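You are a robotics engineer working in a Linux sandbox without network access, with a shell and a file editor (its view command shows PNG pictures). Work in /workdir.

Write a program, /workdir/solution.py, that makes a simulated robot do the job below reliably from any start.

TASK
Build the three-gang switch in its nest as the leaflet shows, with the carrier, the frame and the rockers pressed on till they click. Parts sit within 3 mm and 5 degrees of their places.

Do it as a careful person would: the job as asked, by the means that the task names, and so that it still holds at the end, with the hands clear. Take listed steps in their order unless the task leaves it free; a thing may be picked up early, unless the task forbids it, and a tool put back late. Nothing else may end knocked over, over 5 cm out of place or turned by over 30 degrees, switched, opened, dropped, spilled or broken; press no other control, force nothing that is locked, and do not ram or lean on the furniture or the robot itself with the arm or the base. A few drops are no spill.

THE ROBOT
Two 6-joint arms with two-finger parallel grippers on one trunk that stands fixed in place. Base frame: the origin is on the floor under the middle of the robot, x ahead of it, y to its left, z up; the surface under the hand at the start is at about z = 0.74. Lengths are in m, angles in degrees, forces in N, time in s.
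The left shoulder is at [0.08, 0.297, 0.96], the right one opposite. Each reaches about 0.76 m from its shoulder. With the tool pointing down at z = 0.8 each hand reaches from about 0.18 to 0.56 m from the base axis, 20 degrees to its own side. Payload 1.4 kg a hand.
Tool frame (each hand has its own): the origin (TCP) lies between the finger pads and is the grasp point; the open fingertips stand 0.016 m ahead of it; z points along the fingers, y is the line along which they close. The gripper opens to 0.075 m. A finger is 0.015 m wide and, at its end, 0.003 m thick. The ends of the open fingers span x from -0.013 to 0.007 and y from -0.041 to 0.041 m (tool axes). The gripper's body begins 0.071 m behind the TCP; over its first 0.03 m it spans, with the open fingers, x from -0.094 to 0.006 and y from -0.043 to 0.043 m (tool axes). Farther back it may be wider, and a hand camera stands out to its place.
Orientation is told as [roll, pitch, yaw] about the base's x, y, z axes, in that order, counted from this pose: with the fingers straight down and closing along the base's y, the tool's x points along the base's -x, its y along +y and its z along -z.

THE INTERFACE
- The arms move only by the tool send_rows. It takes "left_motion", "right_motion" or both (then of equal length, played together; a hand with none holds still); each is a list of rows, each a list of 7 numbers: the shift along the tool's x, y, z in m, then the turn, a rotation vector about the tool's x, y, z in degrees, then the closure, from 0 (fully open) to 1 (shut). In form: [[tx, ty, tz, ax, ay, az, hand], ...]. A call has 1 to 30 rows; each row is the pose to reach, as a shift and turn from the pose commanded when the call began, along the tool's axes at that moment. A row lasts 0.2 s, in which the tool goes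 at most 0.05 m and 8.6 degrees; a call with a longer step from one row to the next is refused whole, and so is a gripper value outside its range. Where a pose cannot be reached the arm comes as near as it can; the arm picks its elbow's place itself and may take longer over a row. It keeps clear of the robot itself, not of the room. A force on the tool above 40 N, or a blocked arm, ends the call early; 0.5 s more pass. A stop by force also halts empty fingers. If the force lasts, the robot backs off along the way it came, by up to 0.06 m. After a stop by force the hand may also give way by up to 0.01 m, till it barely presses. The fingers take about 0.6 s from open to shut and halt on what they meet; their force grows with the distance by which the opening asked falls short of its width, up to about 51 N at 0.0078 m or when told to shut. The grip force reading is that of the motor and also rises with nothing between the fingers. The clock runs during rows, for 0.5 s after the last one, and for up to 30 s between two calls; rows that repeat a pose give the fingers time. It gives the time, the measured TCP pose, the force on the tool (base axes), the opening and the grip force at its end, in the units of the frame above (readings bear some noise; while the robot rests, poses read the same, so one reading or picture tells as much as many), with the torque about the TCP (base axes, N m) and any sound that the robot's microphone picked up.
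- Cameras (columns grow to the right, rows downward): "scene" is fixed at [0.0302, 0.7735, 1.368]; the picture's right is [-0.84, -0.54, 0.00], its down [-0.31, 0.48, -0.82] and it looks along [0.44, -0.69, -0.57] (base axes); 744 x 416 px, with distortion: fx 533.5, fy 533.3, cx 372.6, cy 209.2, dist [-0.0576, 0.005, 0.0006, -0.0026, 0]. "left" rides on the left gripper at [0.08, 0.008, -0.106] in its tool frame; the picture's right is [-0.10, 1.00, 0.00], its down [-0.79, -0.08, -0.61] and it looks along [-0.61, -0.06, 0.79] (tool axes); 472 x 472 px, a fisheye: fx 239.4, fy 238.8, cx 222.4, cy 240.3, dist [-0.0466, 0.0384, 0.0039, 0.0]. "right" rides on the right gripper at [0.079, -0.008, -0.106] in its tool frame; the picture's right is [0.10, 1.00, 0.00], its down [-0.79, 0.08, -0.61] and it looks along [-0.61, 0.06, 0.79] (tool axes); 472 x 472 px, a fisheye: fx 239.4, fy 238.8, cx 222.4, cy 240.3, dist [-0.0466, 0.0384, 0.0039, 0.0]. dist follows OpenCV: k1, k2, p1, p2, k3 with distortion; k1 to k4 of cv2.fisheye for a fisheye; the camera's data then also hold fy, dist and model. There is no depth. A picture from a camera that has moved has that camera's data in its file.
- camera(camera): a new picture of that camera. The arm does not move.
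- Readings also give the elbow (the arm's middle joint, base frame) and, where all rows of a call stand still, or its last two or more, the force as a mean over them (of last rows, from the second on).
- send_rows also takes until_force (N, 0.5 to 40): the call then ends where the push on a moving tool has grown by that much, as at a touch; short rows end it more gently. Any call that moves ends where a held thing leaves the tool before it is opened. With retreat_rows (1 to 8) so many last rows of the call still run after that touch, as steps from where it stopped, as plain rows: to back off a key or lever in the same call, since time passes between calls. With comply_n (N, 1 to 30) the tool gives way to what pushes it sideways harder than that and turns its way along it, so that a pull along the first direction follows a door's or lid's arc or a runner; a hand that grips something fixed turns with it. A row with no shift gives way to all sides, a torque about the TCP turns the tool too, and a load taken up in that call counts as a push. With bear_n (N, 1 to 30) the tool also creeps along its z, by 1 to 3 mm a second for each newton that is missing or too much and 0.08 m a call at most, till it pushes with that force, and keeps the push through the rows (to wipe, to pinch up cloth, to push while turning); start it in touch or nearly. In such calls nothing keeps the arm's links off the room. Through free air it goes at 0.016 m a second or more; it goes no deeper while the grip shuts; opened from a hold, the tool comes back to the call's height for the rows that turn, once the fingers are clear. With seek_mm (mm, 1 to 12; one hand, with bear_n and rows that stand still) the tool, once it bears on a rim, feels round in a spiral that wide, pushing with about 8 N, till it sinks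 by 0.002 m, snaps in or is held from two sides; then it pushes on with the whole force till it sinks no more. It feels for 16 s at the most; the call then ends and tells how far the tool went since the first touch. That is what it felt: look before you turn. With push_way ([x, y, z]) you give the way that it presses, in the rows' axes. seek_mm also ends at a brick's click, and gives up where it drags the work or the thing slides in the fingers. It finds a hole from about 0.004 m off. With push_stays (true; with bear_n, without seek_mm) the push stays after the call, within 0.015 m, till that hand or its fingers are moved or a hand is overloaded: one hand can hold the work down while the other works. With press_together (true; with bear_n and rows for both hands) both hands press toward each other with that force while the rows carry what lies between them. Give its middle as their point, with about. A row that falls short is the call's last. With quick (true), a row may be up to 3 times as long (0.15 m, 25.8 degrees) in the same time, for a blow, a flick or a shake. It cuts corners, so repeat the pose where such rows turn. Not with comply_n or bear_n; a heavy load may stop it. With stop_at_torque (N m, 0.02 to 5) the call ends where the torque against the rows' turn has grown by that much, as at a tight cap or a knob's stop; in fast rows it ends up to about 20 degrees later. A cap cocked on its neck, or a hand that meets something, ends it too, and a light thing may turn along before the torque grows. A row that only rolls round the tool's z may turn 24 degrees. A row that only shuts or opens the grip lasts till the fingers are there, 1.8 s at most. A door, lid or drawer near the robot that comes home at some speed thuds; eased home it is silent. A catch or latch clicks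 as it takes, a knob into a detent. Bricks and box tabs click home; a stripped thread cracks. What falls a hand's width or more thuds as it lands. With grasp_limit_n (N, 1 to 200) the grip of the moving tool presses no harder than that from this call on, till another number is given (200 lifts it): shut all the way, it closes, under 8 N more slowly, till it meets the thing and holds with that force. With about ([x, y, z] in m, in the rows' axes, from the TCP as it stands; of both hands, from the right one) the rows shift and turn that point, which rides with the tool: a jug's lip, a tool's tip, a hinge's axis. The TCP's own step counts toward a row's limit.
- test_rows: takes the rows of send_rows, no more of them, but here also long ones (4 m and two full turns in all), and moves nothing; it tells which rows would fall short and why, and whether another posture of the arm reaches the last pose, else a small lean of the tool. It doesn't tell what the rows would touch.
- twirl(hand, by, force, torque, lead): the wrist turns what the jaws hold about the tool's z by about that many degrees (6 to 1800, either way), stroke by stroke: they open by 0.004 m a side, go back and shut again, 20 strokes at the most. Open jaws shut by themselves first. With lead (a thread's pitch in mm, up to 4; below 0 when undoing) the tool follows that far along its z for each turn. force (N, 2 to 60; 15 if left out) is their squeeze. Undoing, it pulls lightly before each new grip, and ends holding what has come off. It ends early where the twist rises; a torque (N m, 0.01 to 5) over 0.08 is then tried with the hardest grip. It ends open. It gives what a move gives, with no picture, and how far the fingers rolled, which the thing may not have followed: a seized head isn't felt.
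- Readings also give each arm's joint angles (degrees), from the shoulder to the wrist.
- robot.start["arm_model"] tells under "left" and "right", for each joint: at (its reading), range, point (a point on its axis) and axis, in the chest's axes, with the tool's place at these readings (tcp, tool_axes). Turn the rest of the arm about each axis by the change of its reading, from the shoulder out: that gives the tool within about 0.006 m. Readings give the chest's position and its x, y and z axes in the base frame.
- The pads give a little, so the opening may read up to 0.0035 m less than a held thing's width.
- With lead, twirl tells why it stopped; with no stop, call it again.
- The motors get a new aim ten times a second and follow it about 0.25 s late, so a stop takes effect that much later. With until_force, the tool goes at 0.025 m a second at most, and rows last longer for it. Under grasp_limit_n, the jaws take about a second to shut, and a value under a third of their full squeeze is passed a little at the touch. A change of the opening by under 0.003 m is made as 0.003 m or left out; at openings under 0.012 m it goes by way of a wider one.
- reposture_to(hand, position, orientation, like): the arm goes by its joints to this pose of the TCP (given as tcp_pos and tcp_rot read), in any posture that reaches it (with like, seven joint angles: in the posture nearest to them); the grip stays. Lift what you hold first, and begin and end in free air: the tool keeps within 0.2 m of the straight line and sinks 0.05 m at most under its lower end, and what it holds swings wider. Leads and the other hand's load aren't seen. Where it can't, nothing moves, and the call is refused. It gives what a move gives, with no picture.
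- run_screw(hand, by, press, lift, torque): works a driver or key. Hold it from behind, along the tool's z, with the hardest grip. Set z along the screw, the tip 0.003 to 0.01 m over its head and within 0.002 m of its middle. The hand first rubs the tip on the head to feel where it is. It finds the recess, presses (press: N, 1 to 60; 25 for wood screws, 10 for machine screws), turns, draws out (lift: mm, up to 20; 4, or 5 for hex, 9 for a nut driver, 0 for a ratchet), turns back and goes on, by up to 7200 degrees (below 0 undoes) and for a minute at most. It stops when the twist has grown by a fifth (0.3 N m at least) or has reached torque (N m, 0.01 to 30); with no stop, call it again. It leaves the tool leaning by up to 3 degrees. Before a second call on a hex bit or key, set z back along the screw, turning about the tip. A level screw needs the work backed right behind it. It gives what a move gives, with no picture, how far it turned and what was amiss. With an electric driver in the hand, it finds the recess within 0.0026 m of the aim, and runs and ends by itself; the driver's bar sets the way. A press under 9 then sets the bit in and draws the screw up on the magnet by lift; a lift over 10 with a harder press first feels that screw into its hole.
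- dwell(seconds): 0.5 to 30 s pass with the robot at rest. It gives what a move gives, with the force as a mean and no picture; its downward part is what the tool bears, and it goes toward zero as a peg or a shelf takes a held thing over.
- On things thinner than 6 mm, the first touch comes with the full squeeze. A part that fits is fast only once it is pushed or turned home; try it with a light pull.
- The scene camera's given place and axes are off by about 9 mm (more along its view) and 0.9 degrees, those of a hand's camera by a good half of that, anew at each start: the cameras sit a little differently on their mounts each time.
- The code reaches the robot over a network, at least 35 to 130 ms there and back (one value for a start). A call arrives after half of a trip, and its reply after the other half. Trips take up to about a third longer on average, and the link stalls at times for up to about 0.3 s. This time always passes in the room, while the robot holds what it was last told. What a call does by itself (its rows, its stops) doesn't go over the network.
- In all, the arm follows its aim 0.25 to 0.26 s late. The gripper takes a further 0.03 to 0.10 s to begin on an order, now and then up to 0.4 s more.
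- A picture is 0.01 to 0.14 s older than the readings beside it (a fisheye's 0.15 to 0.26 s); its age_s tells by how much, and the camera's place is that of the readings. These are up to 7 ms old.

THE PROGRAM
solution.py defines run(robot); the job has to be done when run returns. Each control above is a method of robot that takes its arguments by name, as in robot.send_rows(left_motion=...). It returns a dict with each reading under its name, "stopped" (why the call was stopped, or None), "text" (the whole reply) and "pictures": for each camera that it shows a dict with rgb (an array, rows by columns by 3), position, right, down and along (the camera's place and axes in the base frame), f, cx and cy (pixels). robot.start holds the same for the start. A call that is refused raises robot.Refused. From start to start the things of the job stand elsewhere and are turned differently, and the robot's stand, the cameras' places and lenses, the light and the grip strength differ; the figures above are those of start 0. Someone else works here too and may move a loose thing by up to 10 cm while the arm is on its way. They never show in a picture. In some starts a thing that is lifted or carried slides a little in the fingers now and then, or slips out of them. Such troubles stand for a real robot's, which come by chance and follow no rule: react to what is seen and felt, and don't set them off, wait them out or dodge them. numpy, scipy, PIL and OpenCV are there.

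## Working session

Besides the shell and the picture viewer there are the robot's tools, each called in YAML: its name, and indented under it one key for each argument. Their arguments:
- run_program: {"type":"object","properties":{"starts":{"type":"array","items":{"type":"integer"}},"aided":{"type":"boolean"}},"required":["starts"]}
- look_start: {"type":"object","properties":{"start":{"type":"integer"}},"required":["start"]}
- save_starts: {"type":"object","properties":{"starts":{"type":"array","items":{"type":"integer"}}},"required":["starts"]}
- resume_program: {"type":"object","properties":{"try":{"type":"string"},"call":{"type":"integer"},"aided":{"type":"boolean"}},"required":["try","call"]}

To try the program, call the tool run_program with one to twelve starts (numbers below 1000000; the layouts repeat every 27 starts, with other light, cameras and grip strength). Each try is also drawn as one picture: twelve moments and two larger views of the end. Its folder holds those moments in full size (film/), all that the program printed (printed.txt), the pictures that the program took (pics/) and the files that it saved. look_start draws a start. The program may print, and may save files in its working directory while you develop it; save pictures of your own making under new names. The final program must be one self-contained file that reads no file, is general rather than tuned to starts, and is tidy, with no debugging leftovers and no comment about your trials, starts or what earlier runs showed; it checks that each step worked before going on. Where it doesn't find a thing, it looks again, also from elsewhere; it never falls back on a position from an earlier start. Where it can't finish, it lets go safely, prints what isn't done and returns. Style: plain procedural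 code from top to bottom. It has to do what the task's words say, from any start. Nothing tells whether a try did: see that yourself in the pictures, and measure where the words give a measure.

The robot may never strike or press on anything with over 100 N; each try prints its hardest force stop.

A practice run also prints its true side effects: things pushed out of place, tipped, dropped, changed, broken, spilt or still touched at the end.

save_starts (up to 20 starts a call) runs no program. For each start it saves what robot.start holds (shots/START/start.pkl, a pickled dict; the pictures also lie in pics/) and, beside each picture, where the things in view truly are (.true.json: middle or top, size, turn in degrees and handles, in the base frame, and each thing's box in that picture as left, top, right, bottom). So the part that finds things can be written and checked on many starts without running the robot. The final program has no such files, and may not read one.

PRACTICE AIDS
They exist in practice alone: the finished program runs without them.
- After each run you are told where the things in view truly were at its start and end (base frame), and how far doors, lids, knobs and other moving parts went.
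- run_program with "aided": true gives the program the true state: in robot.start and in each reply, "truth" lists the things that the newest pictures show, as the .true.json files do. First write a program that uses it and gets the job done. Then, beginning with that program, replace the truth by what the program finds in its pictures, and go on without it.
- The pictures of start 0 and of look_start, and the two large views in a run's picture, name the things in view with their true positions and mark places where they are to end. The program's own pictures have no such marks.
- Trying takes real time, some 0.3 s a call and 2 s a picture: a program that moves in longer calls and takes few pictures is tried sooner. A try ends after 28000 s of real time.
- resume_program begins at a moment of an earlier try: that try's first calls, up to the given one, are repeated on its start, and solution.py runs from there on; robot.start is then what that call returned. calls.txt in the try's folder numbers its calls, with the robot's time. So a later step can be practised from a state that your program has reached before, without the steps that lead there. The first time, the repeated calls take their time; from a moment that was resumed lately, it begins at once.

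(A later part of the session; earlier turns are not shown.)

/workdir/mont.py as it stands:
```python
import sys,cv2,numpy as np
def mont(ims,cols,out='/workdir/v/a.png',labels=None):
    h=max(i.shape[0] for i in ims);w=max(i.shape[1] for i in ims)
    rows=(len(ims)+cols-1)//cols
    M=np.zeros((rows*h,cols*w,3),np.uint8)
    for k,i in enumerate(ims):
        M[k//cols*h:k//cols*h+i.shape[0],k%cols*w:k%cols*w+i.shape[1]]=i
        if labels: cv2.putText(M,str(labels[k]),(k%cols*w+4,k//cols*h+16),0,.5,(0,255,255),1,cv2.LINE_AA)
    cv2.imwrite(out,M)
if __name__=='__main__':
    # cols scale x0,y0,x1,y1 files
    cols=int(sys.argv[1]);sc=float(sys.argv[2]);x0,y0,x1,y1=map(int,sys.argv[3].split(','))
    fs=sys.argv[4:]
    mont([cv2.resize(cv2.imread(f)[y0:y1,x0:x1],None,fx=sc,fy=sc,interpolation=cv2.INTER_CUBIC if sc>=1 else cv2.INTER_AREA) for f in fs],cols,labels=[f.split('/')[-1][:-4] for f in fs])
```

```bash
cd /workdir; cat rng.py; ls runs | tail -30; ls runs/060_start412/pics | sed -n 1,400p | tr '\n' ' ' | cut -c1-3000; sed -n '540,720p' runs/060_start412/calls.txt | cut -c1-150 | head -60
```

```text
import sys,glob,cv2,numpy as np
from mont import mont
ims=[];labels=[];num=lambda f:int(f.split('/')[-1].split('_')[0])
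for spec in sys.argv[2:]:
    run,a,b=spec.split(',');d=sorted(glob.glob(f'runs/*start{run}'))[-1]
    for f in sorted(glob.glob(d+'/pics/*_[lr]*.png'),key=num):
        if int(a)<=num(f)<=int(b):
            im=cv2.imread(f)[30:330,70:370];ims.append(cv2.resize((255*(im/255.)**.8).astype(np.uint8),(int(sys.argv[1]),)*2,interpolation=cv2.INTER_AREA));labels.append(f'{run} {f.split("/")[-1][:-4]}')
mont(ims,1500//int(sys.argv[1]),labels=labels)
055_start293
055_start295
055_start302
055_start304
056_start301
056_start306
056_start309
056_start313
056_start318
056_start322
057_start309
058_start306
059_start400
059_start401
059_start402
059_start403
059_start404
059_start405
059_start406
059_start407
060_start408
060_start409
060_start410
060_start411
060_start412
060_start413
060_start414
060_start415
061_start412
061_start415
000_left.json 000_left.png 000_right.json 000_right.png 000_scene.json 000_scene.png 006_left.json 006_left.png 010_left.json 010_left.png 013_left.json 013_left.png 016_left.json 016_left.png 018_left.json 018_left.png 021_left.json 021_left.png 023_left.json 023_left.png 026_left.json 026_left.png 028_left.json 028_left.png 031_left.json 031_left.png 034_left.json 034_left.png 036_left.json 036_left.png 039_left.json 039_left.png 041_left.json 041_left.png 044_left.json 044_left.png 046_left.json 046_left.png 049_left.json 049_left.png 051_left.json 051_left.png 056_right.json 056_right.png 060_right.json 060_right.png 063_right.json 063_right.png 066_right.json 066_right.png 068_right.json 068_right.png 071_right.json 071_right.png 073_right.json 073_right.png 076_right.json 076_right.png 078_right.json 078_right.png 081_right.json 081_right.png 083_right.json 083_right.png 086_right.json 086_right.png 088_right.json 088_right.png 091_right.json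 091_right.png 093_right.json 093_right.png 096_right.json 096_right.png 098_right.json 098_right.png 101_right.json 101_right.png 105_left.json 105_left.png 107_left.json 107_left.png 111_right.json 111_right.png 115_right.json 115_right.png 121_right.json 121_right.png 126_right.json 126_right.png 130_right.json 130_right.png 132_right.json 132_right.png 136_right.json 136_right.png 139_right.json 139_right.png 141_right.json 141_right.png 145_left.json 145_left.png 147_left.json 147_left.png 157_left.json 157_left.png 161_left.json 161_left.png 165_left.json 165_left.png 168_left.json 168_left.png 172_left.json 172_left.png 176_left.json 176_left.png 178_left.json 178_left.png 181_left.json 181_left.png 183_left.json 183_left.png 186_left.json 186_left.png 192_left.json 192_left.png 196_left.json 196_left.png 203_left.json 203_left.png 205_left.json 205_left.png 209_right.json 209_right.png 211_right.json 211_right.png 213_right.json 213_right.png 220_right.json 220_right.png 224_right.json 224_right.png 228_right.json 228_right.png 232_right.json 232_right.png 234_right.json 234_right.png 236_right.json 236_right.png 239_left.json 239_left.png 243_left.json 243_left.png 249_left.json 249_left.png 254_left.json 254_left.png 257_left.json 257_left.png 260_left.json 260_left.png 264_left.json 264_left.png 267_left.json 267_left.png 270_left.json 270_left.png 274_left.json 274_left.png 276_left.json 276_left.png 279_left.json 279_left.png 281_left.json 281_left.png 283_left.json 283_left.png 293_left.json 293_left.png 297_left.json 297_left.png 304_left.json 304_left.png 306_left.json 306_left.png 309_right.json 309_right.png 311_right.json 311_right.png 314_right.json 314_right.png 326_right.json 326_right.png 331_right.json 331_right.png 334_right.json 334_right.png 336_right.json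 336_right.png 340_right.json 340_right.png 342_right.json 342_right.png 344_right.json 344_right.png 346_right.json 346_right.png 349_right.json 349_right.png 367_right.json 367_right.png 370_right.json 370_right.png 373_rig
540 1385.1 s send_rows
541 1386.0 s send_rows
542 1390.2 s send_rows
543 1394.4 s send_rows
544 1395.3 s send_rows
545 1396.7 s send_rows
546 1396.8 s camera
547 1398.6 s send_rows
548 1405.4 s send_rows
549 1408.4 s send_rows
550 1408.4 s camera
551 1413.1 s send_rows
552 1419.5 s send_rows
553 1419.5 s camera
554 1420.6 s send_rows
555 1421.8 s send_rows
556 1423.6 s send_rows
557 1423.6 s camera
558 1426.2 s send_rows
559 1426.2 s camera
560 1430.9 s send_rows
561 1431.0 s camera
562 1435.0 s send_rows
563 1435.0 s camera
564 1437.1 s send_rows
565 1437.1 s camera
566 1443.7 s send_rows
567 1443.7 s camera
568 1451.0 s send_rows
569 1451.1 s camera
570 1455.5 s send_rows
571 1460.1 s send_rows
572 1461.1 s send_rows
573 1462.4 s send_rows
574 1462.5 s camera
575 1464.3 s send_rows
576 1470.9 s send_rows
577 1472.2 s send_rows
578 1472.3 s camera
579 1476.9 s send_rows
580 1483.3 s send_rows
581 1483.4 s camera
582 1484.5 s send_rows
583 1485.9 s send_rows
584 1487.7 s send_rows
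585 1487.7 s camera
586 1490.4 s send_rows
587 1490.5 s camera
588 1495.3 s send_rows
589 1495.3 s camera
590 1499.3 s send_rows
591 1499.4 s camera
592 1501.7 s send_rows
593 1501.8 s camera
594 1508.3 s send_rows
595 1508.4 s camera
596 1510.7 s send_rows
597 1510.7 s camera
598 1517.0 s send_rows
599 1517.1 s camera
```

```bash
cd /workdir; grep -n "toggle" runs/061_start412/notes.txt | cut -c1-200 | tail -30; awk '/PLAN toggle 1/{f=1} f{print}' runs/061_start412/notes.txt | cut -c1-170 | head -70
```

```text
49:82/35 offer toggle [0.74, -0.05] 0.68 0.98
50:82/35 offer toggle [0.396, -0.026] 0.76 1.09
51:82/35 offer toggle [0.348, -0.05] 0.76 1.09
52:82/35 offer toggle [0.628, -0.274] 0.53 0.53
53:82/35 offer toggle [0.754, -0.072] 0.64 0.94
54:82/35 offer toggle [0.63, -0.236] 0.55 0.55
55:82/35 offer toggle [0.632, -0.21] 0.54 0.54
320:458/149 close toggle 0.73 [0.73, -0.048] up 1.0 [0.001, -0.008, -0.0]
321:458/149 PLAN toggle 0 12.4 r sk0 way -90 tilt 57 tip [0.0, 4.0, 24.5] 
337:== held toggle0 call 476 t 1201
346:490/156 RESULT toggle 0 -0.1 0
347:== done toggle0 call 490 t 1233
348:492/157 close toggle 0.82 [0.395, -0.023] up 1.0 [0.0, -0.0, 0.0]
349:492/157 PLAN toggle 2 3.2 r sk0 way 90 tilt 24 tip [0.0, 0.0, 21.5] 
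355:== held toggle2 call 502 t 1264
364:516/164 RESULT toggle 2 -0.1 0
365:== done toggle2 call 516 t 1296
366:518/165 close toggle 0.80 [0.346, -0.046] up 1.0 [0.001, 0.001, 0.0]
367:518/165 PLAN toggle 1 5.8 r sk0 way 0 tilt 39 tip [4.7, 0.0, 23.0] 
373:== held toggle1 call 528 t 1333
382:542/172 RESULT toggle 1 0.4 0
383:== done toggle1 call 542 t 1367
518/165 PLAN toggle 1 5.8 r sk0 way 0 tilt 39 tip [4.7, 0.0, 23.0] 
521/166 pre 0.80 [1.5 -1.9 0.4|0.1 0.1 1.2]
524/166 settle 1 [-0.1, -0.5, 0.1] spare 167.6 t 1329
525/166 settle 1 [0.5, -0.0, 0.3] spare 167.3 t 1330
526/166 off [0.5, -0.0, 0.3] jump [-0.8, -0.7, -0.2] w -0.9
527/167 shut 0.72 [1.7 -0.3 -1.0|0.1 0.0 -0.1]
== held toggle1 call 528 t 1333
531/168 held 0.64 0.44 0.48 [-0.6 0.4 2.2|0.0 -19.1 0.0] 
531/168 nest 0.77
534/169 nest 0.82
534/169 miss [-1.5 0.3 -0.1|0.9 0.0 -0.3]
538/170 nest 0.80
540/171 nest 0.87
542/172 nest 0.85
542/172 after [0.83, 0.84, 0.8, 0.44, 0.41, 0.42, 0.29] warm 0.00 [0.3 0.0 0.4|-0.3 0.4 -0.3]
542/172 RESULT toggle 1 0.4 0
== done toggle1 call 542 t 1367
```

```bash
cd /workdir; sed -n '321,337p' runs/061_start412/notes.txt | cut -c1-170; sed -n '600,720p' runs/060_start412/calls.txt | awk '{printf "%s:%s:%s ", $1,$2,substr($4,1,3)}'; echo; cat > rng.py <<'E'
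import sys,glob,cv2,numpy as np
from mont import mont
ims=[];labels=[];num=lambda f:int(f.split('/')[-1].split('_')[0])
for spec in sys.argv[2:]:
    run,a,b=spec.split(',');d=sorted(glob.glob(f'runs/{run}' if '_' in run else f'runs/*start{run}'))[-1]
    for f in sorted(glob.glob(d+'/pics/*_[lr]*.png'),key=num):
        if int(a)<=num(f)<=int(b):
            im=cv2.imread(f)[30:330,70:370];ims.append(cv2.resize((255*(im/255.)**.8).astype(np.uint8),(int(sys.argv[1]),)*2,interpolation=cv2.INTER_AREA));labels.append(f'{run[-3:]} {f.split("/")[-1][:-4]}')
mont(ims,1500//int(sys.argv[1]),labels=labels)
E
python rng.py 250 060_start412,600,720
```

```text
458/149 PLAN toggle 0 12.4 r sk0 way -90 tilt 57 tip [0.0, 4.0, 24.5] 
460/150 pre 0.80 [0.4 -1.1 -0.0|0.2 0.1 0.0]
462/150 settle 1 [1.0, -0.3, 2.7] spare 9.7 t 1158
462/150 settle 1 [1.0, -0.3, 2.7] spare 9.7 t 1158
464/150 settle 1 [-2.6, -3.7, -6.0] spare 9.3 t 1166
465/150 settle 2 [-0.6, -0.4, -5.0] spare 7.5 t 1171
466/150 settle 3 [2.2, 0.6, 9.4] spare 8.0 t 1175
467/150 settle 4 [-0.5, -0.9, -4.2] spare 7.6 t 1179
468/150 settle 5 [1.0, 0.6, 0.8] spare 7.8 t 1183
469/150 settle 5 [2.3, 1.0, 6.8] spare 7.8 t 1184
470/150 settle 6 [-0.6, 0.8, -4.6] spare 7.3 t 1188
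471/150 settle 7 [4.7, 2.6, 16.0] spare 7.5 t 1193
472/150 settle 8 [0.5, 0.4, 2.0] spare 8.7 t 1197
473/150 settle 8 [0.2, 1.2, 0.5] spare 8.4 t 1198
474/150 off [0.2, 1.2, 0.5] jump [0.4, -0.4, 2.6] w -0.9
475/151 shut 0.70 [-2.1 -0.2 4.0|0.1 0.2 -0.1]
== held toggle0 call 476 t 1201
600:1519.3:sen 601:1519.4:cam 602:1525.7:sen 603:1525.7:cam 604:1528.0:sen 605:1528.1:cam 606:1534.5:sen 607:1534.6:cam 608:1536.9:sen 609:1536.9:cam 610:1543.3:sen 611:1543.4:cam 612:1545.7:sen 613:1545.8:cam 614:1552.2:sen 615:1552.3:cam 616:1554.6:sen 617:1554.6:cam 618:1561.3:sen 619:1561.3:cam 620:1563.8:sen 621:1563.9:cam 622:1570.2:sen 623:1570.3:cam 624:1572.6:sen 625:1572.7:cam 626:1579.1:sen 627:1579.2:cam 628:1581.5:sen 629:1581.5:cam 630:1588.0:sen 631:1588.1:cam 632:1590.4:sen 633:1590.4:cam 634:1596.9:sen 635:1597.0:cam 636:1599.3:sen 637:1599.3:cam 638:1606.1:sen 639:1606.1:cam 640:1608.4:sen 641:1608.5:cam 642:1615.0:sen 643:1615.0:cam 644:1617.3:sen 645:1617.4:cam 646:1623.5:sen 647:1630.2:sen 648:1630.9:sen 
```

View /workdir/v/a.png

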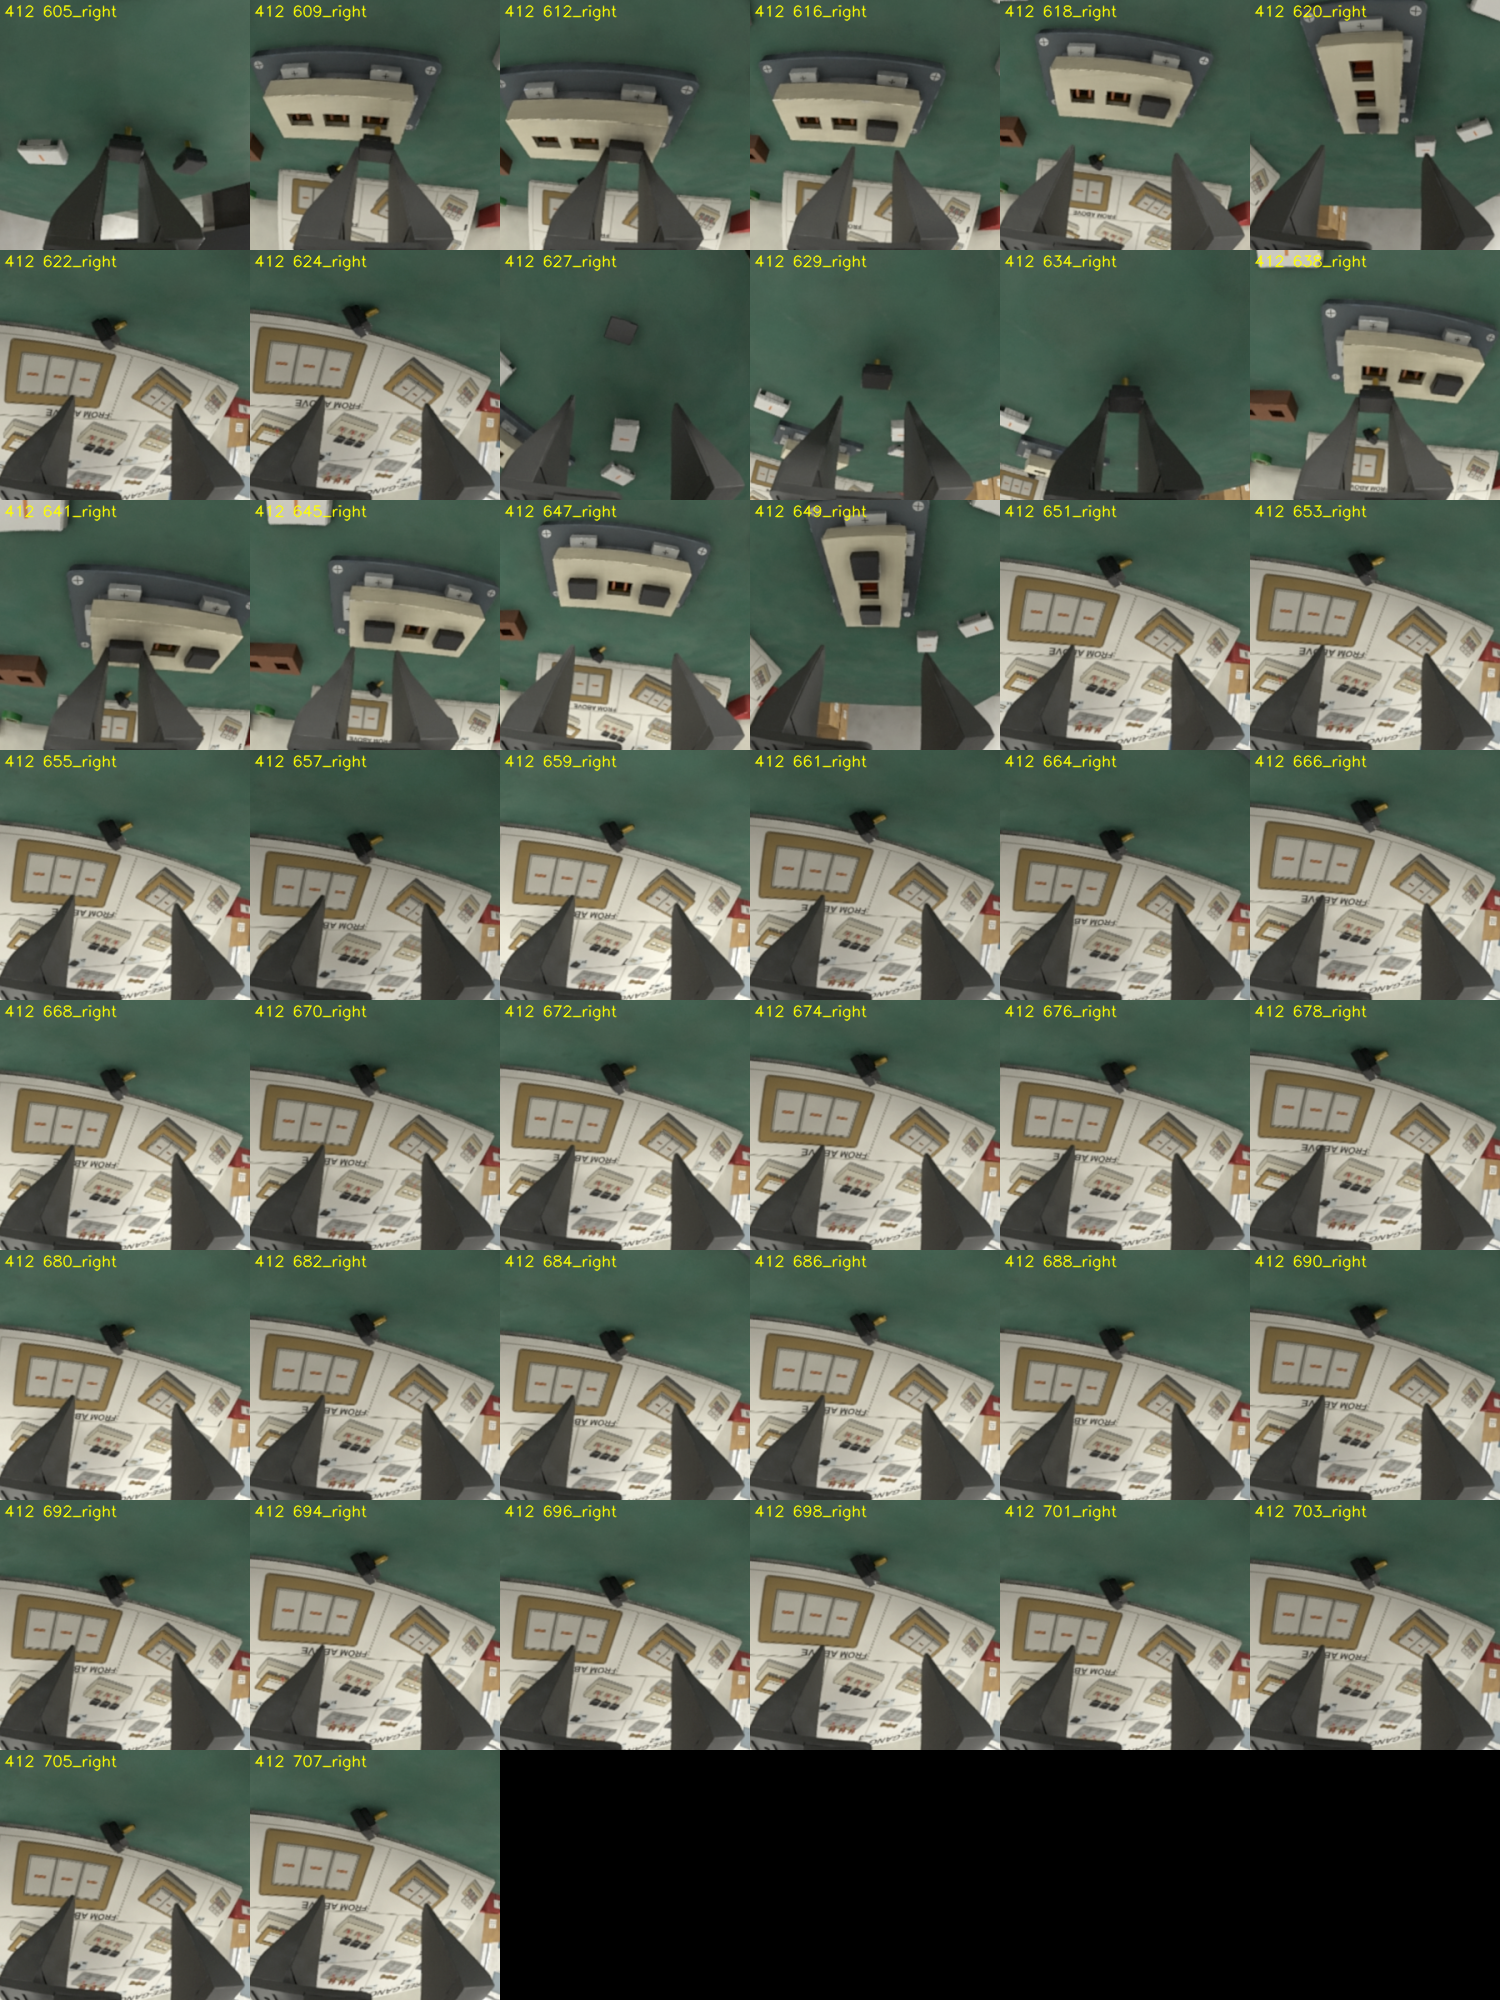

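```bash
cd /workdir; sed -n '455,541p' runs/060_start412/calls.txt | awk '{printf "%s:%s:%s ", $1,$2,substr($4,1,3)}'; echo; python rng.py 370 060_start412,535,600
```

```text
455:1152.3:cam 456:1157.1:sen 457:1163.7:sen 458:1164.7:sen 459:1164.7:cam 460:1170.3:sen 461:1170.3:cam 462:1171.8:sen 463:1173.2:sen 464:1175.0:sen 465:1175.1:cam 466:1180.0:sen 467:1180.0:cam 468:1184.7:sen 469:1184.8:cam 470:1190.7:sen 471:1190.8:cam 472:1195.2:sen 473:1197.3:sen 474:1198.7:sen 475:1200.0:sen 476:1201.4:sen 477:1202.8:sen 478:1204.2:sen 479:1205.9:sen 480:1207.7:sen 481:1207.8:cam 482:1212.8:sen 483:1212.9:cam 484:1217.6:sen 485:1217.6:cam 486:1221.7:sen 487:1221.8:cam 488:1230.7:sen 489:1230.7:cam 490:1235.1:sen 491:1239.7:sen 492:1243.9:sen 493:1248.0:sen 494:1252.2:sen 495:1256.4:sen 496:1260.5:sen 497:1264.7:sen 498:1268.9:sen 499:1273.0:sen 500:1273.8:sen 501:1278.0:sen 502:1279.0:sen 503:1283.2:sen 504:1287.4:sen 505:1291.6:sen 506:1295.8:sen 507:1297.8:sen 508:1300.2:sen 509:1300.3:cam 510:1302.7:sen 511:1302.8:cam 512:1311.9:sen 513:1311.9:cam 514:1317.0:sen 515:1317.1:cam 516:1319.3:sen 517:1319.4:cam 518:1321.6:sen 519:1321.7:cam 520:1331.1:sen 521:1331.2:cam 522:1335.6:sen 523:1339.8:sen 524:1344.3:sen 525:1345.3:sen 526:1346.7:sen 527:1347.9:sen 528:1349.6:sen 529:1351.8:sen 530:1351.9:cam 531:1354.1:sen 532:1354.2:cam 533:1361.4:sen 534:1361.5:cam 535:1369.9:sen 536:1371.8:sen 537:1371.9:cam 538:1376.3:sen 539:1380.9:sen 540:1385.1:sen 541:1386.0:sen 
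```

View /workdir/v/a.png

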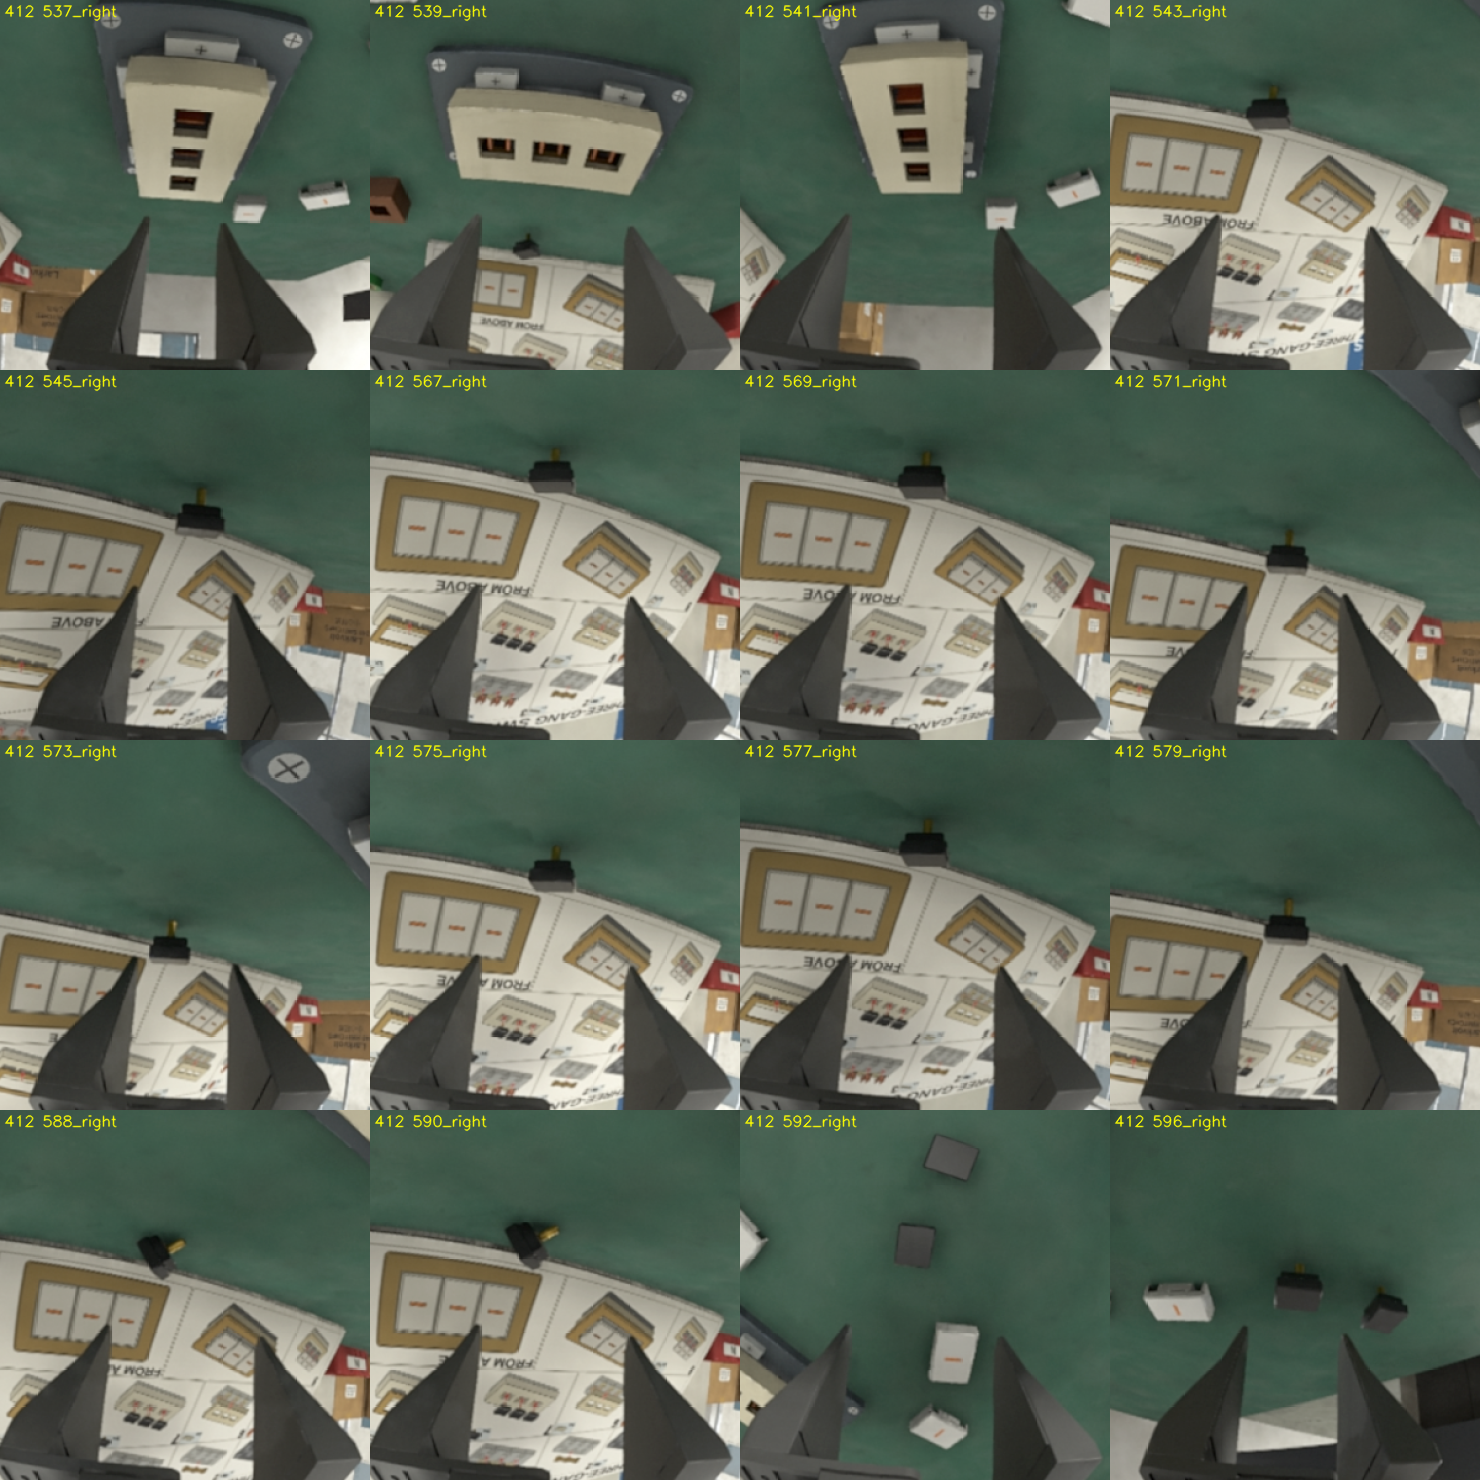

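```bash
cd /workdir; cat ex4.py; cat dv.py; cat res_dev.py; cat far_dev.py; grep -n "def travel" -A45 lib1.py; for r in runs/05[123]_*; do echo $r; head -c 1500 $r/printed.txt; done
```

```text
import sys;sys.path.insert(0,'/workdir')
import dv,lib5
from lib5 import *
def run(robot):
    dv.resume(robot,'050_start223','ready');dv.QUIET[0]=True
    hand='right';use(hand);rng=np.random.default_rng(1)
    def target(spare):
        T=aimed((0.8,-0.36+rng.uniform(-.02,.02),0.83+rng.uniform(-.005,.005)),-5,57);return drawn_in(hand,T,spare*MM)
    def err(G): return (reading(hand)-G)[2,3]/MM
    def rock(T,pat,amp,rows=16,end=.4,hold=1):
        q=inverse(hand,T)[0]-S.droop[hand]
        return [forward(hand,q+STICKING*pat*s*(-1)**k) for k,s in enumerate(np.r_[np.linspace(amp,end,rows),0]) for _ in range(hold)]
    travel(hand,shift(z=.03)@target(25),.04)
    for spare in (12,5.5):
        G=target(spare);play(hand,between(S.command[hand],G,.008)+easing(hand,G),.04);out=['%.1f'%err(G)]
        for k in range(6): play(hand,[G],(.03,.04)[k%2]);out.append('%.1f'%err(G))
        out.append('| tiny')
        for k in range(6): play(hand,[shift(z=1e-4*(-1)**k)@G]*3);out.append('%.1f'%err(G))
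        print(spare,'fingers',' '.join(out))
    A=np.array([1,1,-1,1,-1,1]);I=np.ones(6)
    for spare in (5.5,):
        for name,f in dict(anti3=lambda G:rock(G,A,3,22),anti45=lambda G:rock(G,A,4.5,24),in2=lambda G:rock(G,I,2,22),in3=lambda G:rock(G,I,3,24),
                           sh=lambda G:rock(G,np.array([1,1,0,0,1,1]),2.5,22),el=lambda G:rock(G,np.array([1,0,1,-1,1,1]),3,22),slow=lambda G:rock(G,I,1.3,12,.3,2)).items():
            out=[]
            for k in range(6):
                G=target(spare);U=drawn_in(hand,shift(z=.02)@G,spare*MM)
                ok=play(hand,between(S.command[hand],U,.01)+[U]+between(U,G,.008),.04) and play(hand,f(G))
                e=err(G);play(hand,[S.command[hand]],.03)
                out.append('%.1f(%.1f)%s'%(e,err(G)-e,'' if ok else '!'))
            print(spare,name,' '.join(out))
"""development harness: call counting, picture log, notes, checkpoints"""
import builtins,pickle,sys,copy,numpy as np
import lib0
from lib0 import S,untwist
TRUTH=[None];LOG=[];CHECK={};N=[0];QUIET=[False];NOTES=[]
def r1(v,k=1): return np.round(np.asarray(v,float),k).tolist()
def tw(T):
    v=untwist(T);return '[%.1f %.1f %.1f|%.1f %.1f %.1f]'%(*(v[3:]*1000),*np.degrees(v[:3]))
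def note(*a,**k):
    s=' '.join(str(x) for x in a)
    if LOG: LOG[-1].update(k);LOG[-1].setdefault('notes',[]).append(s)
    if s:
        NOTES.append('%d/%d %s'%(N[0],len(LOG)-1,s))
        if not QUIET[0]: print(' ',len(LOG)-1,s)
def sound(): return ' '.join(l for l in S.reply['text'].split('\n') if 'sound' in l.lower() or 'hear' in l.lower() or 'click' in l.lower())+(' STOP '+str(S.reply['stopped']) if S.reply['stopped'] else '')
def force_of(h): return r1(S.reply[h+'_ft_force'],0)
def show_plan(p):
    import lib3 as L
    if not np.isfinite(p.cost): return 'NONE'
    if p.way=='drag': return '%.1f %s DRAG tilt %.0f %s -> %s %.0f'%(p.cost,p.hand[0],L.tilt_of(p.path[0]),r1(L.tilt_of(p.path),0),r1(p.place[:2,3],3),L.yaw_of(p.place))
    G=L.grips_of(p.part.kind).poses[p.grip]
    return '%.1f %s sk%d way %.0f tilt %.0f tip %s %s'%(p.cost,p.hand[0],p.skew,L.yaw_of(G@L.pose(L.DOWN)),L.tilt_of(G),r1(L.apply(G,L.TIP)*1000),'' if p.way=='seat' else '-> %s %.0f up %.1f'%(r1(p.place[:2,3],2),L.yaw_of(p.place),p.place[2,2]))
for f in(note,tw,r1,sound,force_of,show_plan): setattr(builtins,f.__name__,f)
class Counted:
    def __init__(s,robot): s.r=robot;s.start=robot.start;s.Refused=robot.Refused
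    def __getattr__(s,name):
        def call(**k):
            out=getattr(s.r,name)(**k);N[0]+=1
            if name=='camera': TRUTH[0]=out.get('truth')
            if name=='send_rows':
                x=[l for l in out['text'].split('\n') if any(w in l.lower() for w in('sound','hear','click','short','reach','stopped','left the','slip'))]
                if x: note('REPLY',' '.join(x)[:260])
                if out['stopped']:
                    h=[a for a in k if a.endswith('_motion')][0][:-7];T=lib0.reading(h,out)
                    note('AT',r1(T[:3,3],3),'force',out[h+'_ft_force'],'spare %.1f'%(lib0.inverse(h,T)[1]*1000),'rows',len(k[h+'_motion']),sys._getframe(2).f_code.co_name)
            return out
        return call
_prepare=lib0.prepare
def logged(pic,hand,gap):
    p=_prepare(pic,hand,gap);f=sys._getframe(2)
    LOG.append(dict({a:b for a,b in p.items() if a not in('dx','dy')},truth=TRUTH[0],tag=f.f_code.co_name,built=list(S.built),call=N[0]));return p
def state():
    d={k:v for k,v in vars(S).items() if k not in('robot','survey','places','room')}
    d['in_order']=[{a:b for a,b in p.items() if a not in('dx','dy','balanced','covered')} for p in d.get('in_order',[])]
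    d['reply']={k:v for k,v in S.reply.items() if k!='pictures'};return copy.deepcopy(d)
def checkpoint(name):
    CHECK[name]=(N[0],state());NOTES.append('== %s call %d t %.0f'%(name,N[0],S.reply['time_s']))
    if not QUIET[0]: print(NOTES[-1])
builtins.checkpoint=checkpoint
RESTS=[]
def begin(robot):
    lib0.prepare=logged;return Counted(robot)
def resume(robot,d,name=None):
    D=pickle.load(open(f'/workdir/runs/{d}/log.pkl','rb'));S.robot=begin(robot)
    if name is None:
        vars(S).update(dict(loose=[],built=[],fixtures=[],failed=[],droop=dict(left=np.zeros(6),right=np.zeros(6)),held=None,working=None,clicks=0,upset=set(),rests=dict(left=30,right=30)),**D['state']);S.reply=D.get('reply') or D['start'];N[0]=70
    else: N[0],st=D['check'][name];vars(S).update({'detours':0,'searches':0,'doubted':[],**st})
    if 'room' in D: S.places,S.room=D['room']
def dump():
    pickle.dump(dict(log=LOG,rests=RESTS,state=state(),check=CHECK,room=(getattr(S,'places',None),getattr(S,'room',None))),open('log.pkl','wb'));open('notes.txt','w').write('\n'.join(NOTES)+'\n')
def load(d):
    import glob
    D=pickle.load(open(glob.glob(f'/workdir/runs/{d}*/log.pkl')[0],'rb'));vars(S).update(dict(loose=[],built=[],fixtures=[],failed=[],droop=dict(left=np.zeros(6),right=np.zeros(6)),held=None,working=None,clicks=0,upset=set(),rests=dict(left=30,right=30)),**D['state']);load.D=D;S.detours=0;S.doubted=[]
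    if 'room' in D: S.places,S.room=D['room']
    return D['log']
def prep(l): return dict(_prepare(l,l['hand'],l['gap']))
def bgr(p): return np.ascontiguousarray(p['rgb'][...,::-1])
import sys;sys.path.insert(0,'/workdir')
import dv,lib5
from lib4 import *
RUN,CHECK,KIND,NUMBER='056_start306','done terminal1','lamp',0
def run(robot):
  try:
    dv.QUIET[0]=True
    dv.resume(robot,RUN,CHECK);S.reply=robot.start
    S.in_order=[dv.prep(p) for p in S.in_order]
    S.command={h:reading(h) for h in HANDS};S.rests={h:0 for h in HANDS};S.working=min(HANDS,key=lambda h:abs(reading(h)[1,3]))
    S.loose=[p for p in S.loose if p.kind!=KIND]
    print(lib5.build_in(KIND,NUMBER))
  finally: dv.dump()
import sys;sys.path.insert(0,'/workdir')
import dv,lib5
from lib5 import *
def run(robot):
  try:
    dv.QUIET[0]=True
    ALL=[(k,n) for k in FITS for n in (0,2,1)[:COUNTS[k]]]
    def build():
        for part in [p for p in S.loose if p.kind not in LARGE][:1]:
            kind=part.kind;S.built=ALL[:ALL.index((kind,0))];S.failed,S.detours=[],0
            others=[p for p in S.loose if p.kind==kind and p is not part]
            for p in others: S.loose=without(S.loose,p);S.fixtures.append(p)
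            for k in range(8):
                plan=next_plan(kind,0)
                note("PLAN",kind,0,show_plan(plan))
                if np.isinf(plan.cost): break
                S.detours+=plan.way!='seat'
                if plan.way=='drag': drag(plan)
                elif not take(plan): note_failure(plan)
                elif plan.way=='mat': lay_down(plan.hand,plan.place)
                else: set_aside(plan.hand);break
            checkpoint('done '+kind)
    lib5.build=build
    lib5.run(dv.begin(robot))
  finally: dv.dump()
34:def travel(hand, T, gap=None, level=SAFE, ease=False):
35-    """To the true pose T; if the arm is stopped, once more on a higher way."""
36-    goal = drawn_in(hand, motor_pose(hand, drawn_in(hand, T)), 4 * MM)
37-    if not any(play(hand, way_to(hand, goal, height) + (easing(hand, goal) if ease else [goal] * 2), gap)
38-               for height in (level, level + 0.03)):
39-        return False
40-    if ease and S.rests[hand] >= 4:
41-        S.droop[hand] += 0.15 * np.clip(inverse(hand, reading(hand))[0] - inverse(hand, goal)[0], -STICKING, STICKING)
42-    # A stop leaves the commanded pose unknown; the places where the arm comes to rest tell it anew.
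43-    while S.rests[hand] < 4 and play(hand, easing(hand, goal)):
44-        S.rests[hand] += 1
45-        asked = forward(hand, inverse(hand, reading(hand))[0] - S.droop[hand])
46-        S.command[hand] = blend(S.command[hand], asked, 1 / S.rests[hand])
47-    return True
48-
49-
50-def park(hand, gap=None):
51-    return travel(hand, aimed((0.27, 0.45 * SIDE[hand], 0.93), 15 * SIDE[hand]), gap)
52-
53-
54-# ---------------------------------------------------------------- colours
55-
56-MAT = np.array([57.0, 88.0, 76.0], np.float32)
57-WORK_AREA = np.array(list(itertools.product(np.arange(0.26, 0.7, 0.012), np.arange(-0.54, 0.54, 0.012), [TABLE])))
58-
59-
60-def note_cast(pic):
61-    """Learn a camera's colour cast from a picture of the table, most of which the mat covers."""
62-    pixels = project(pic, apply(inv(pic["pose"]), WORK_AREA))
63-    table = lookup(cv2.blur(pic["rgb"], (5, 5)), pixels[in_view(pic, pixels) & ~lookup(covered_in(pic), pixels)])
64-    S.gains[pic["hand"]] = MAT / np.float32(np.maximum(np.median(table, axis=0), 1))
65-
66-
67-def balanced(pic):
68-    """The picture with its colours scaled so that the mat has its usual green."""
69-    if "balanced" not in pic:
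70-        rgb = cv2.GaussianBlur(pic["rgb"].astype(np.float32), (0, 0), 0.8) * S.gains[pic["hand"]]
71-        some = cv2.blur(rgb, (5, 5))[::4, ::4].reshape(-1, 3)
72-        green = some[(some[:, 1] > 1.15 * some[:, 0] + 3) & (some[:, 1] > some[:, 2]) & (some[:, 2] > 0.5 * some[:, 1])]
73-        pic["balanced"] = rgb * MAT / np.median(green, axis=0) if len(green) > 200 else rgb
74-    return pic["balanced"]
75-
76-
77-def chroma(rgb):
78-    """Redness, blueness and lightness."""
79-    r, g, b = np.moveaxis(np.log(rgb + 6), -1, 0)
runs/051_start223
4.5 anti -3.7,-3.3(-0.9)[-1.0 2.5 -1.0] -9.1,-20.5(1.9)[0.9 1.0 0.9] -3.6,-13.0(-1.0)[1.2 -0.1 0.0] -20.5,-53.6(10.2)[0.0 0.0 0.0] 3.5,22.1(9.8)[-2.5 1.7 -1.5] 3.5,25.1(-1.1)[-2.3 0.5 -0.6]
4.5 inphase 2.1,16.6(17.6)[-2.8 3.3 -2.5] 4.7,24.8(4.1)[-2.5 1.3 -1.6] 2.4,26.8(-4.3)[-3.5 2.7 -1.5] 3.1,28.2(1.8)[-3.4 2.2 -1.4] 1.2,12.5(15.4)[-2.3 2.8 -2.1] 3.4,22.7(6.9)[-2.3 1.1 -1.1]
4.5 shoulder 5.6,32.7(-1.6)[-3.2 1.4 -1.5] 3.0,21.7(-5.4)[-2.0 0.5 -0.5] 2.2,21.1(-5.7)[-2.7 1.9 -1.2] 1.9,19.9(-0.7)[-2.8 2.4 -1.6] 2.8,22.9(-18.1)[-2.4 1.1 -0.9] 3.9,23.5(-3.9)[-1.4 -1.0 0.3]
4.5 down2 4.4,30.8(-5.5)[-3.5 2.3 -1.8] 1.9,23.4(9.8)[-2.8 1.9 -1.1] 1.7,24.0(2.1)[-2.8 1.6 -0.6] 3.5,25.9(-3.5)[-2.6 1.2 -1.0] -1.4,9.0(-31.2)[-1.5 1.2 -0.0] 3.9,20.1(0.1)[-1.8 0.7 -1.1]
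4.5 down4 4.7,21.2(-23.2)[-1.5 0.1 -1.1] 4.6,24.6(0.1)[-2.2 0.7 -1.2] 5.3,23.1(-0.4)[-2.0 0.7 -1.5] 3.4,24.0(-2.1)[-2.5 1.4 -1.3] 4.5,23.3(-2.3)[-2.1 0.9 -1.4] 4.1,17.9(2.9)[-1.4 0.2 -1.0]
4.5 down8 4.0,23.3(-16.4)[-2.0 0.5 -1.0] 2.2,16.1(-1.5)[-1.6 0.7 -0.8] 3.7,24.9(-4.7)[-2.5 1.1 -1.0] 3.8,25.9(-10.1)[-2.1 0.1 -0.5] 3.5,21.9(-13.0)[-2.0 0.5 -0.7] 2.0,15.3(-10.1)[-0.9 -0.7 0.3]
7 anti 0.0,3.8(-8.1)[-0.1 -0.7 0.9] 1.0,6.9(-2.3)[-0.6 0.1 0.0] 1.2,5.5(0.3)[0.1 -1.3 0.9] -1.8,-1.7(12.5)[-0.4 0.9 0.0] 2.9,11.7(1.7)[-0.5 -0.8 0.4] 0.3,1.2(-0.2)[-0.1 0.1 -0.1]
7 inphase -0.7,-1.7(0.2)[-0.1 0.5 -0.2] 1.7,6.4(-12.6)[0.1 -1.3 0.8] 1.2,7.3(4.0)[-0.6 -0.1 0.2] 4.3,21.1(-11.8)[-1.7 0.0 -0.3] -1.5,-2.0(0.3)[-0.1 0.4 0.2] -0.7,4.6(2.8)[-0.6 0runs/052_start223
20 cmd 18.7 True -6.3[-0.0 1.1 -0.5] -6.1[-0.0 1.0 -0.5] -6.0[-0.0 1.0 -0.5] -5.9[0.0 0.9 -0.4] -5.8[0.0 0.9 -0.4] -5.9[-0.1 1.3 -0.7] [-2.9, -0.6, -0.2]
20 cmd 18.7 True -4.2[-0.1 0.9 -0.4] -4.0[-0.1 0.9 -0.4] -4.0[-0.1 0.8 -0.4] -3.9[-0.1 0.8 -0.4] -3.8[-0.1 0.8 -0.3] -3.8[-0.0 0.7 -0.3] [-1.6, -0.4, 0.2]
13 cmd 11.3 True -10.2[0.7 0.3 -0.0] -10.5[0.7 0.2 0.1] -10.5[0.7 0.2 0.1] -10.5[0.6 0.5 -0.2] -10.4[0.6 0.5 -0.2] -10.4[0.6 0.5 -0.2] [3.4, 0.2, -1.5]
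13 cmd 11.3 True -1.0[0.2 -0.3 0.1] -1.2[0.2 -0.2 0.0] -1.3[0.3 -0.5 0.3] -1.3[0.3 -0.5 0.3] -1.4[0.3 -0.4 0.2] -1.4[0.3 -0.4 0.2] [2.1, 0.4, -0.9]
10 cmd 8.1 True -4.3[-0.2 1.2 -0.6] -4.2[-0.3 1.4 -0.8] -4.1[-0.3 1.4 -0.8] -4.0[-0.3 1.2 -0.7] -3.9[-0.3 1.2 -0.7] -3.7[-0.2 1.1 -0.6] [-3.4, 1.4, -0.3]
10 cmd 8.1 True -2.6[0.0 0.3 -0.1] -5.6[-0.1 1.1 -0.4] -5.5[-0.1 1.1 -0.4] -5.4[-0.1 1.0 -0.3] -5.4[-0.1 1.0 -0.3] -5.3[-0.1 1.0 -0.3] [-0.1, -0.4, 0.4]
8 cmd 6.0 True -2.5[0.0 0.3 -0.1] -2.1[0.1 0.2 0.1] -2.1[0.1 0.2 0.0] -2.0[0.1 0.0 0.1] -2.0[0.1 0.0 0.1] -1.7[-0.1 0.5 -0.2] [-0.4, -0.6, -0.2]
8 cmd 6.0 True -13.1[-0.2 2.5 -1.1] -11.9[-0.2 2.3 -1.0] -11.8[-0.4 2.7 -1.3] -11.5[-0.3 2.5 -1.1] -11.5[-0.1 2.1 -0.9] -11.3[-0.1 2.1 -0.9] [-2.7, -0.1, -1.3]
6 cmd 3.8 True -14.6[1.1 0.0 0.3] -17.6[0.9 0.9 -0.1] -17.5[0.9 0.9 -0.1] -17.5[0.9 0.9 -0.1] -17.4[0.9 0.9 -0.0] -17.4[0.9 0.9 -0.0] [7.2, -1.2, -1.4]
6 cmd 3.8 True -3.7[0.4 -0.0 -0.4] -5.1[0.2 0.6 -0.5] -5.1[0.2 0.6 -0.5] -5.0[-0.0 1.1 -0.9] -4.9[-0.1 1.1 -0.9] -4.8[0.0 0.9 -runs/053_start223
12 fingers -8.3 0.7 -1.1 -1.0 -0.9 -0.7 -0.7 | tiny -0.7 -0.7 -0.7 -0.7 -0.7 -0.7
5.5 fingers -4.5 -5.0 -0.8 5.2 -9.2 -9.1 -10.1 | tiny -10.0 -0.2 -0.1 -0.1 -0.0 -0.0
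5.5 anti3 -7.2(-2.9) -4.4(4.4) -5.7(-0.7) 6.1(-7.5) -0.1(-0.3) -6.7(0.2)
5.5 anti45 -3.9(-7.4) -4.4(-0.3) 1.2(-0.2) -5.4(-0.4) -6.4(-3.3) -9.6(8.3)
5.5 in2 -0.1(-0.4) -3.3(-5.8) 3.6(1.1) -5.8(-1.5) 2.4(2.2) -15.5(-0.5)
5.5 in3 5.2(-0.4) -9.6(8.8) -4.4(0.2) -2.4(12.0) 10.9(-3.4) -7.2(1.8)
5.5 sh -4.4(0.9) -5.6(-2.3) 4.3(-4.3) -9.4(-2.3) -0.1(5.8) 3.3(-2.0)
5.5 el -0.1(-0.3) 3.3(-11.4) 6.8(-0.5) 3.4(-13.7) 2.0(-0.2) -2.6(0.2)
5.5 slow -8.5(-0.9) -7.2(0.1) 4.7(-12.0) -14.4(0.0) -9.7(-2.6) 3.6(-5.7)
```

```bash
cd /workdir; ls runs/060_start415/pics | grep png | sed -n 44,70p | tr '\n' ' '; sed -n '92,125p' runs/060_start415/calls.txt | awk '{printf "%s:%s:%s ", $1,$2,substr($4,1,3)}'; echo; awk '/PLAN bar/{f=1} /done bar/{f=0} f{print}' runs/061_start415/notes.txt | cut -c1-170; python rng.py 490 060_start415,108,140
```

```text
1011_left.png 1014_left.png 1016_left.png 1018_left.png 101_right.png 1020_left.png 1022_left.png 1024_left.png 1026_left.png 1029_right.png 1031_right.png 1033_right.png 1035_right.png 1037_right.png 1039_right.png 1041_right.png 1044_left.png 1046_left.png 1048_left.png 1050_left.png 1052_left.png 1054_left.png 1056_left.png 1058_left.png 105_left.png 1060_left.png 1063_right.png 92:189.2:sen 93:189.3:cam 94:193.6:sen 95:197.9:sen 96:202.5:sen 97:206.9:sen 98:207.9:sen 99:212.3:sen 100:216.6:sen 101:217.6:sen 102:219.1:sen 103:219.2:cam 104:221.1:sen 105:227.3:sen 106:227.4:cam 107:232.0:sen 108:238.5:sen 109:238.6:cam 110:243.7:sen 111:243.8:cam 112:244.9:sen 113:246.4:sen 114:248.2:sen 115:248.3:cam 116:253.4:sen 117:253.5:cam 118:258.0:sen 119:258.1:cam 120:263.4:sen 121:269.7:sen 122:269.8:cam 123:274.3:sen 124:274.4:cam 125:287.9:sen 
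91/39 PLAN bar 0 5.1 r sk0 way 0 tilt 36 tip [2.7, 0.0, 13.5] 
93/40 pre 0.89 [4.4 0.7 3.1|0.0 -0.5 0.2]
97/40 off [0.3, -0.5, 1.1] jump [-0.5, 0.4, 0.1] w -1.1
98/41 shut 0.63 [2.9 0.1 -1.9|0.0 0.2 0.4]
== held bar0 call 99 t 204
101/42 held 0.25 0.28 0.55 [0.1 0.2 2.5|-0.0 -0.9 0.1] 
101/42 nest 0.74
104/43 nest 0.75
104/43 miss [-4.0 0.2 4.7|-0.2 0.5 -0.2]
106/44 nest 0.71
106/44 miss [2.2 0.7 2.9|0.4 0.0 -0.1]
110/45 nest 0.76
112/46 nest 0.87
114/47 nest 0.83
114/47 after [0.73, 0.72, 0.6, 0.49, 0.38, 0.38, 0.39] warm 0.79 [-0.0 -0.0 0.2|0.1 0.1 -0.1]
114/47 RESULT bar 0 0.2 0
```

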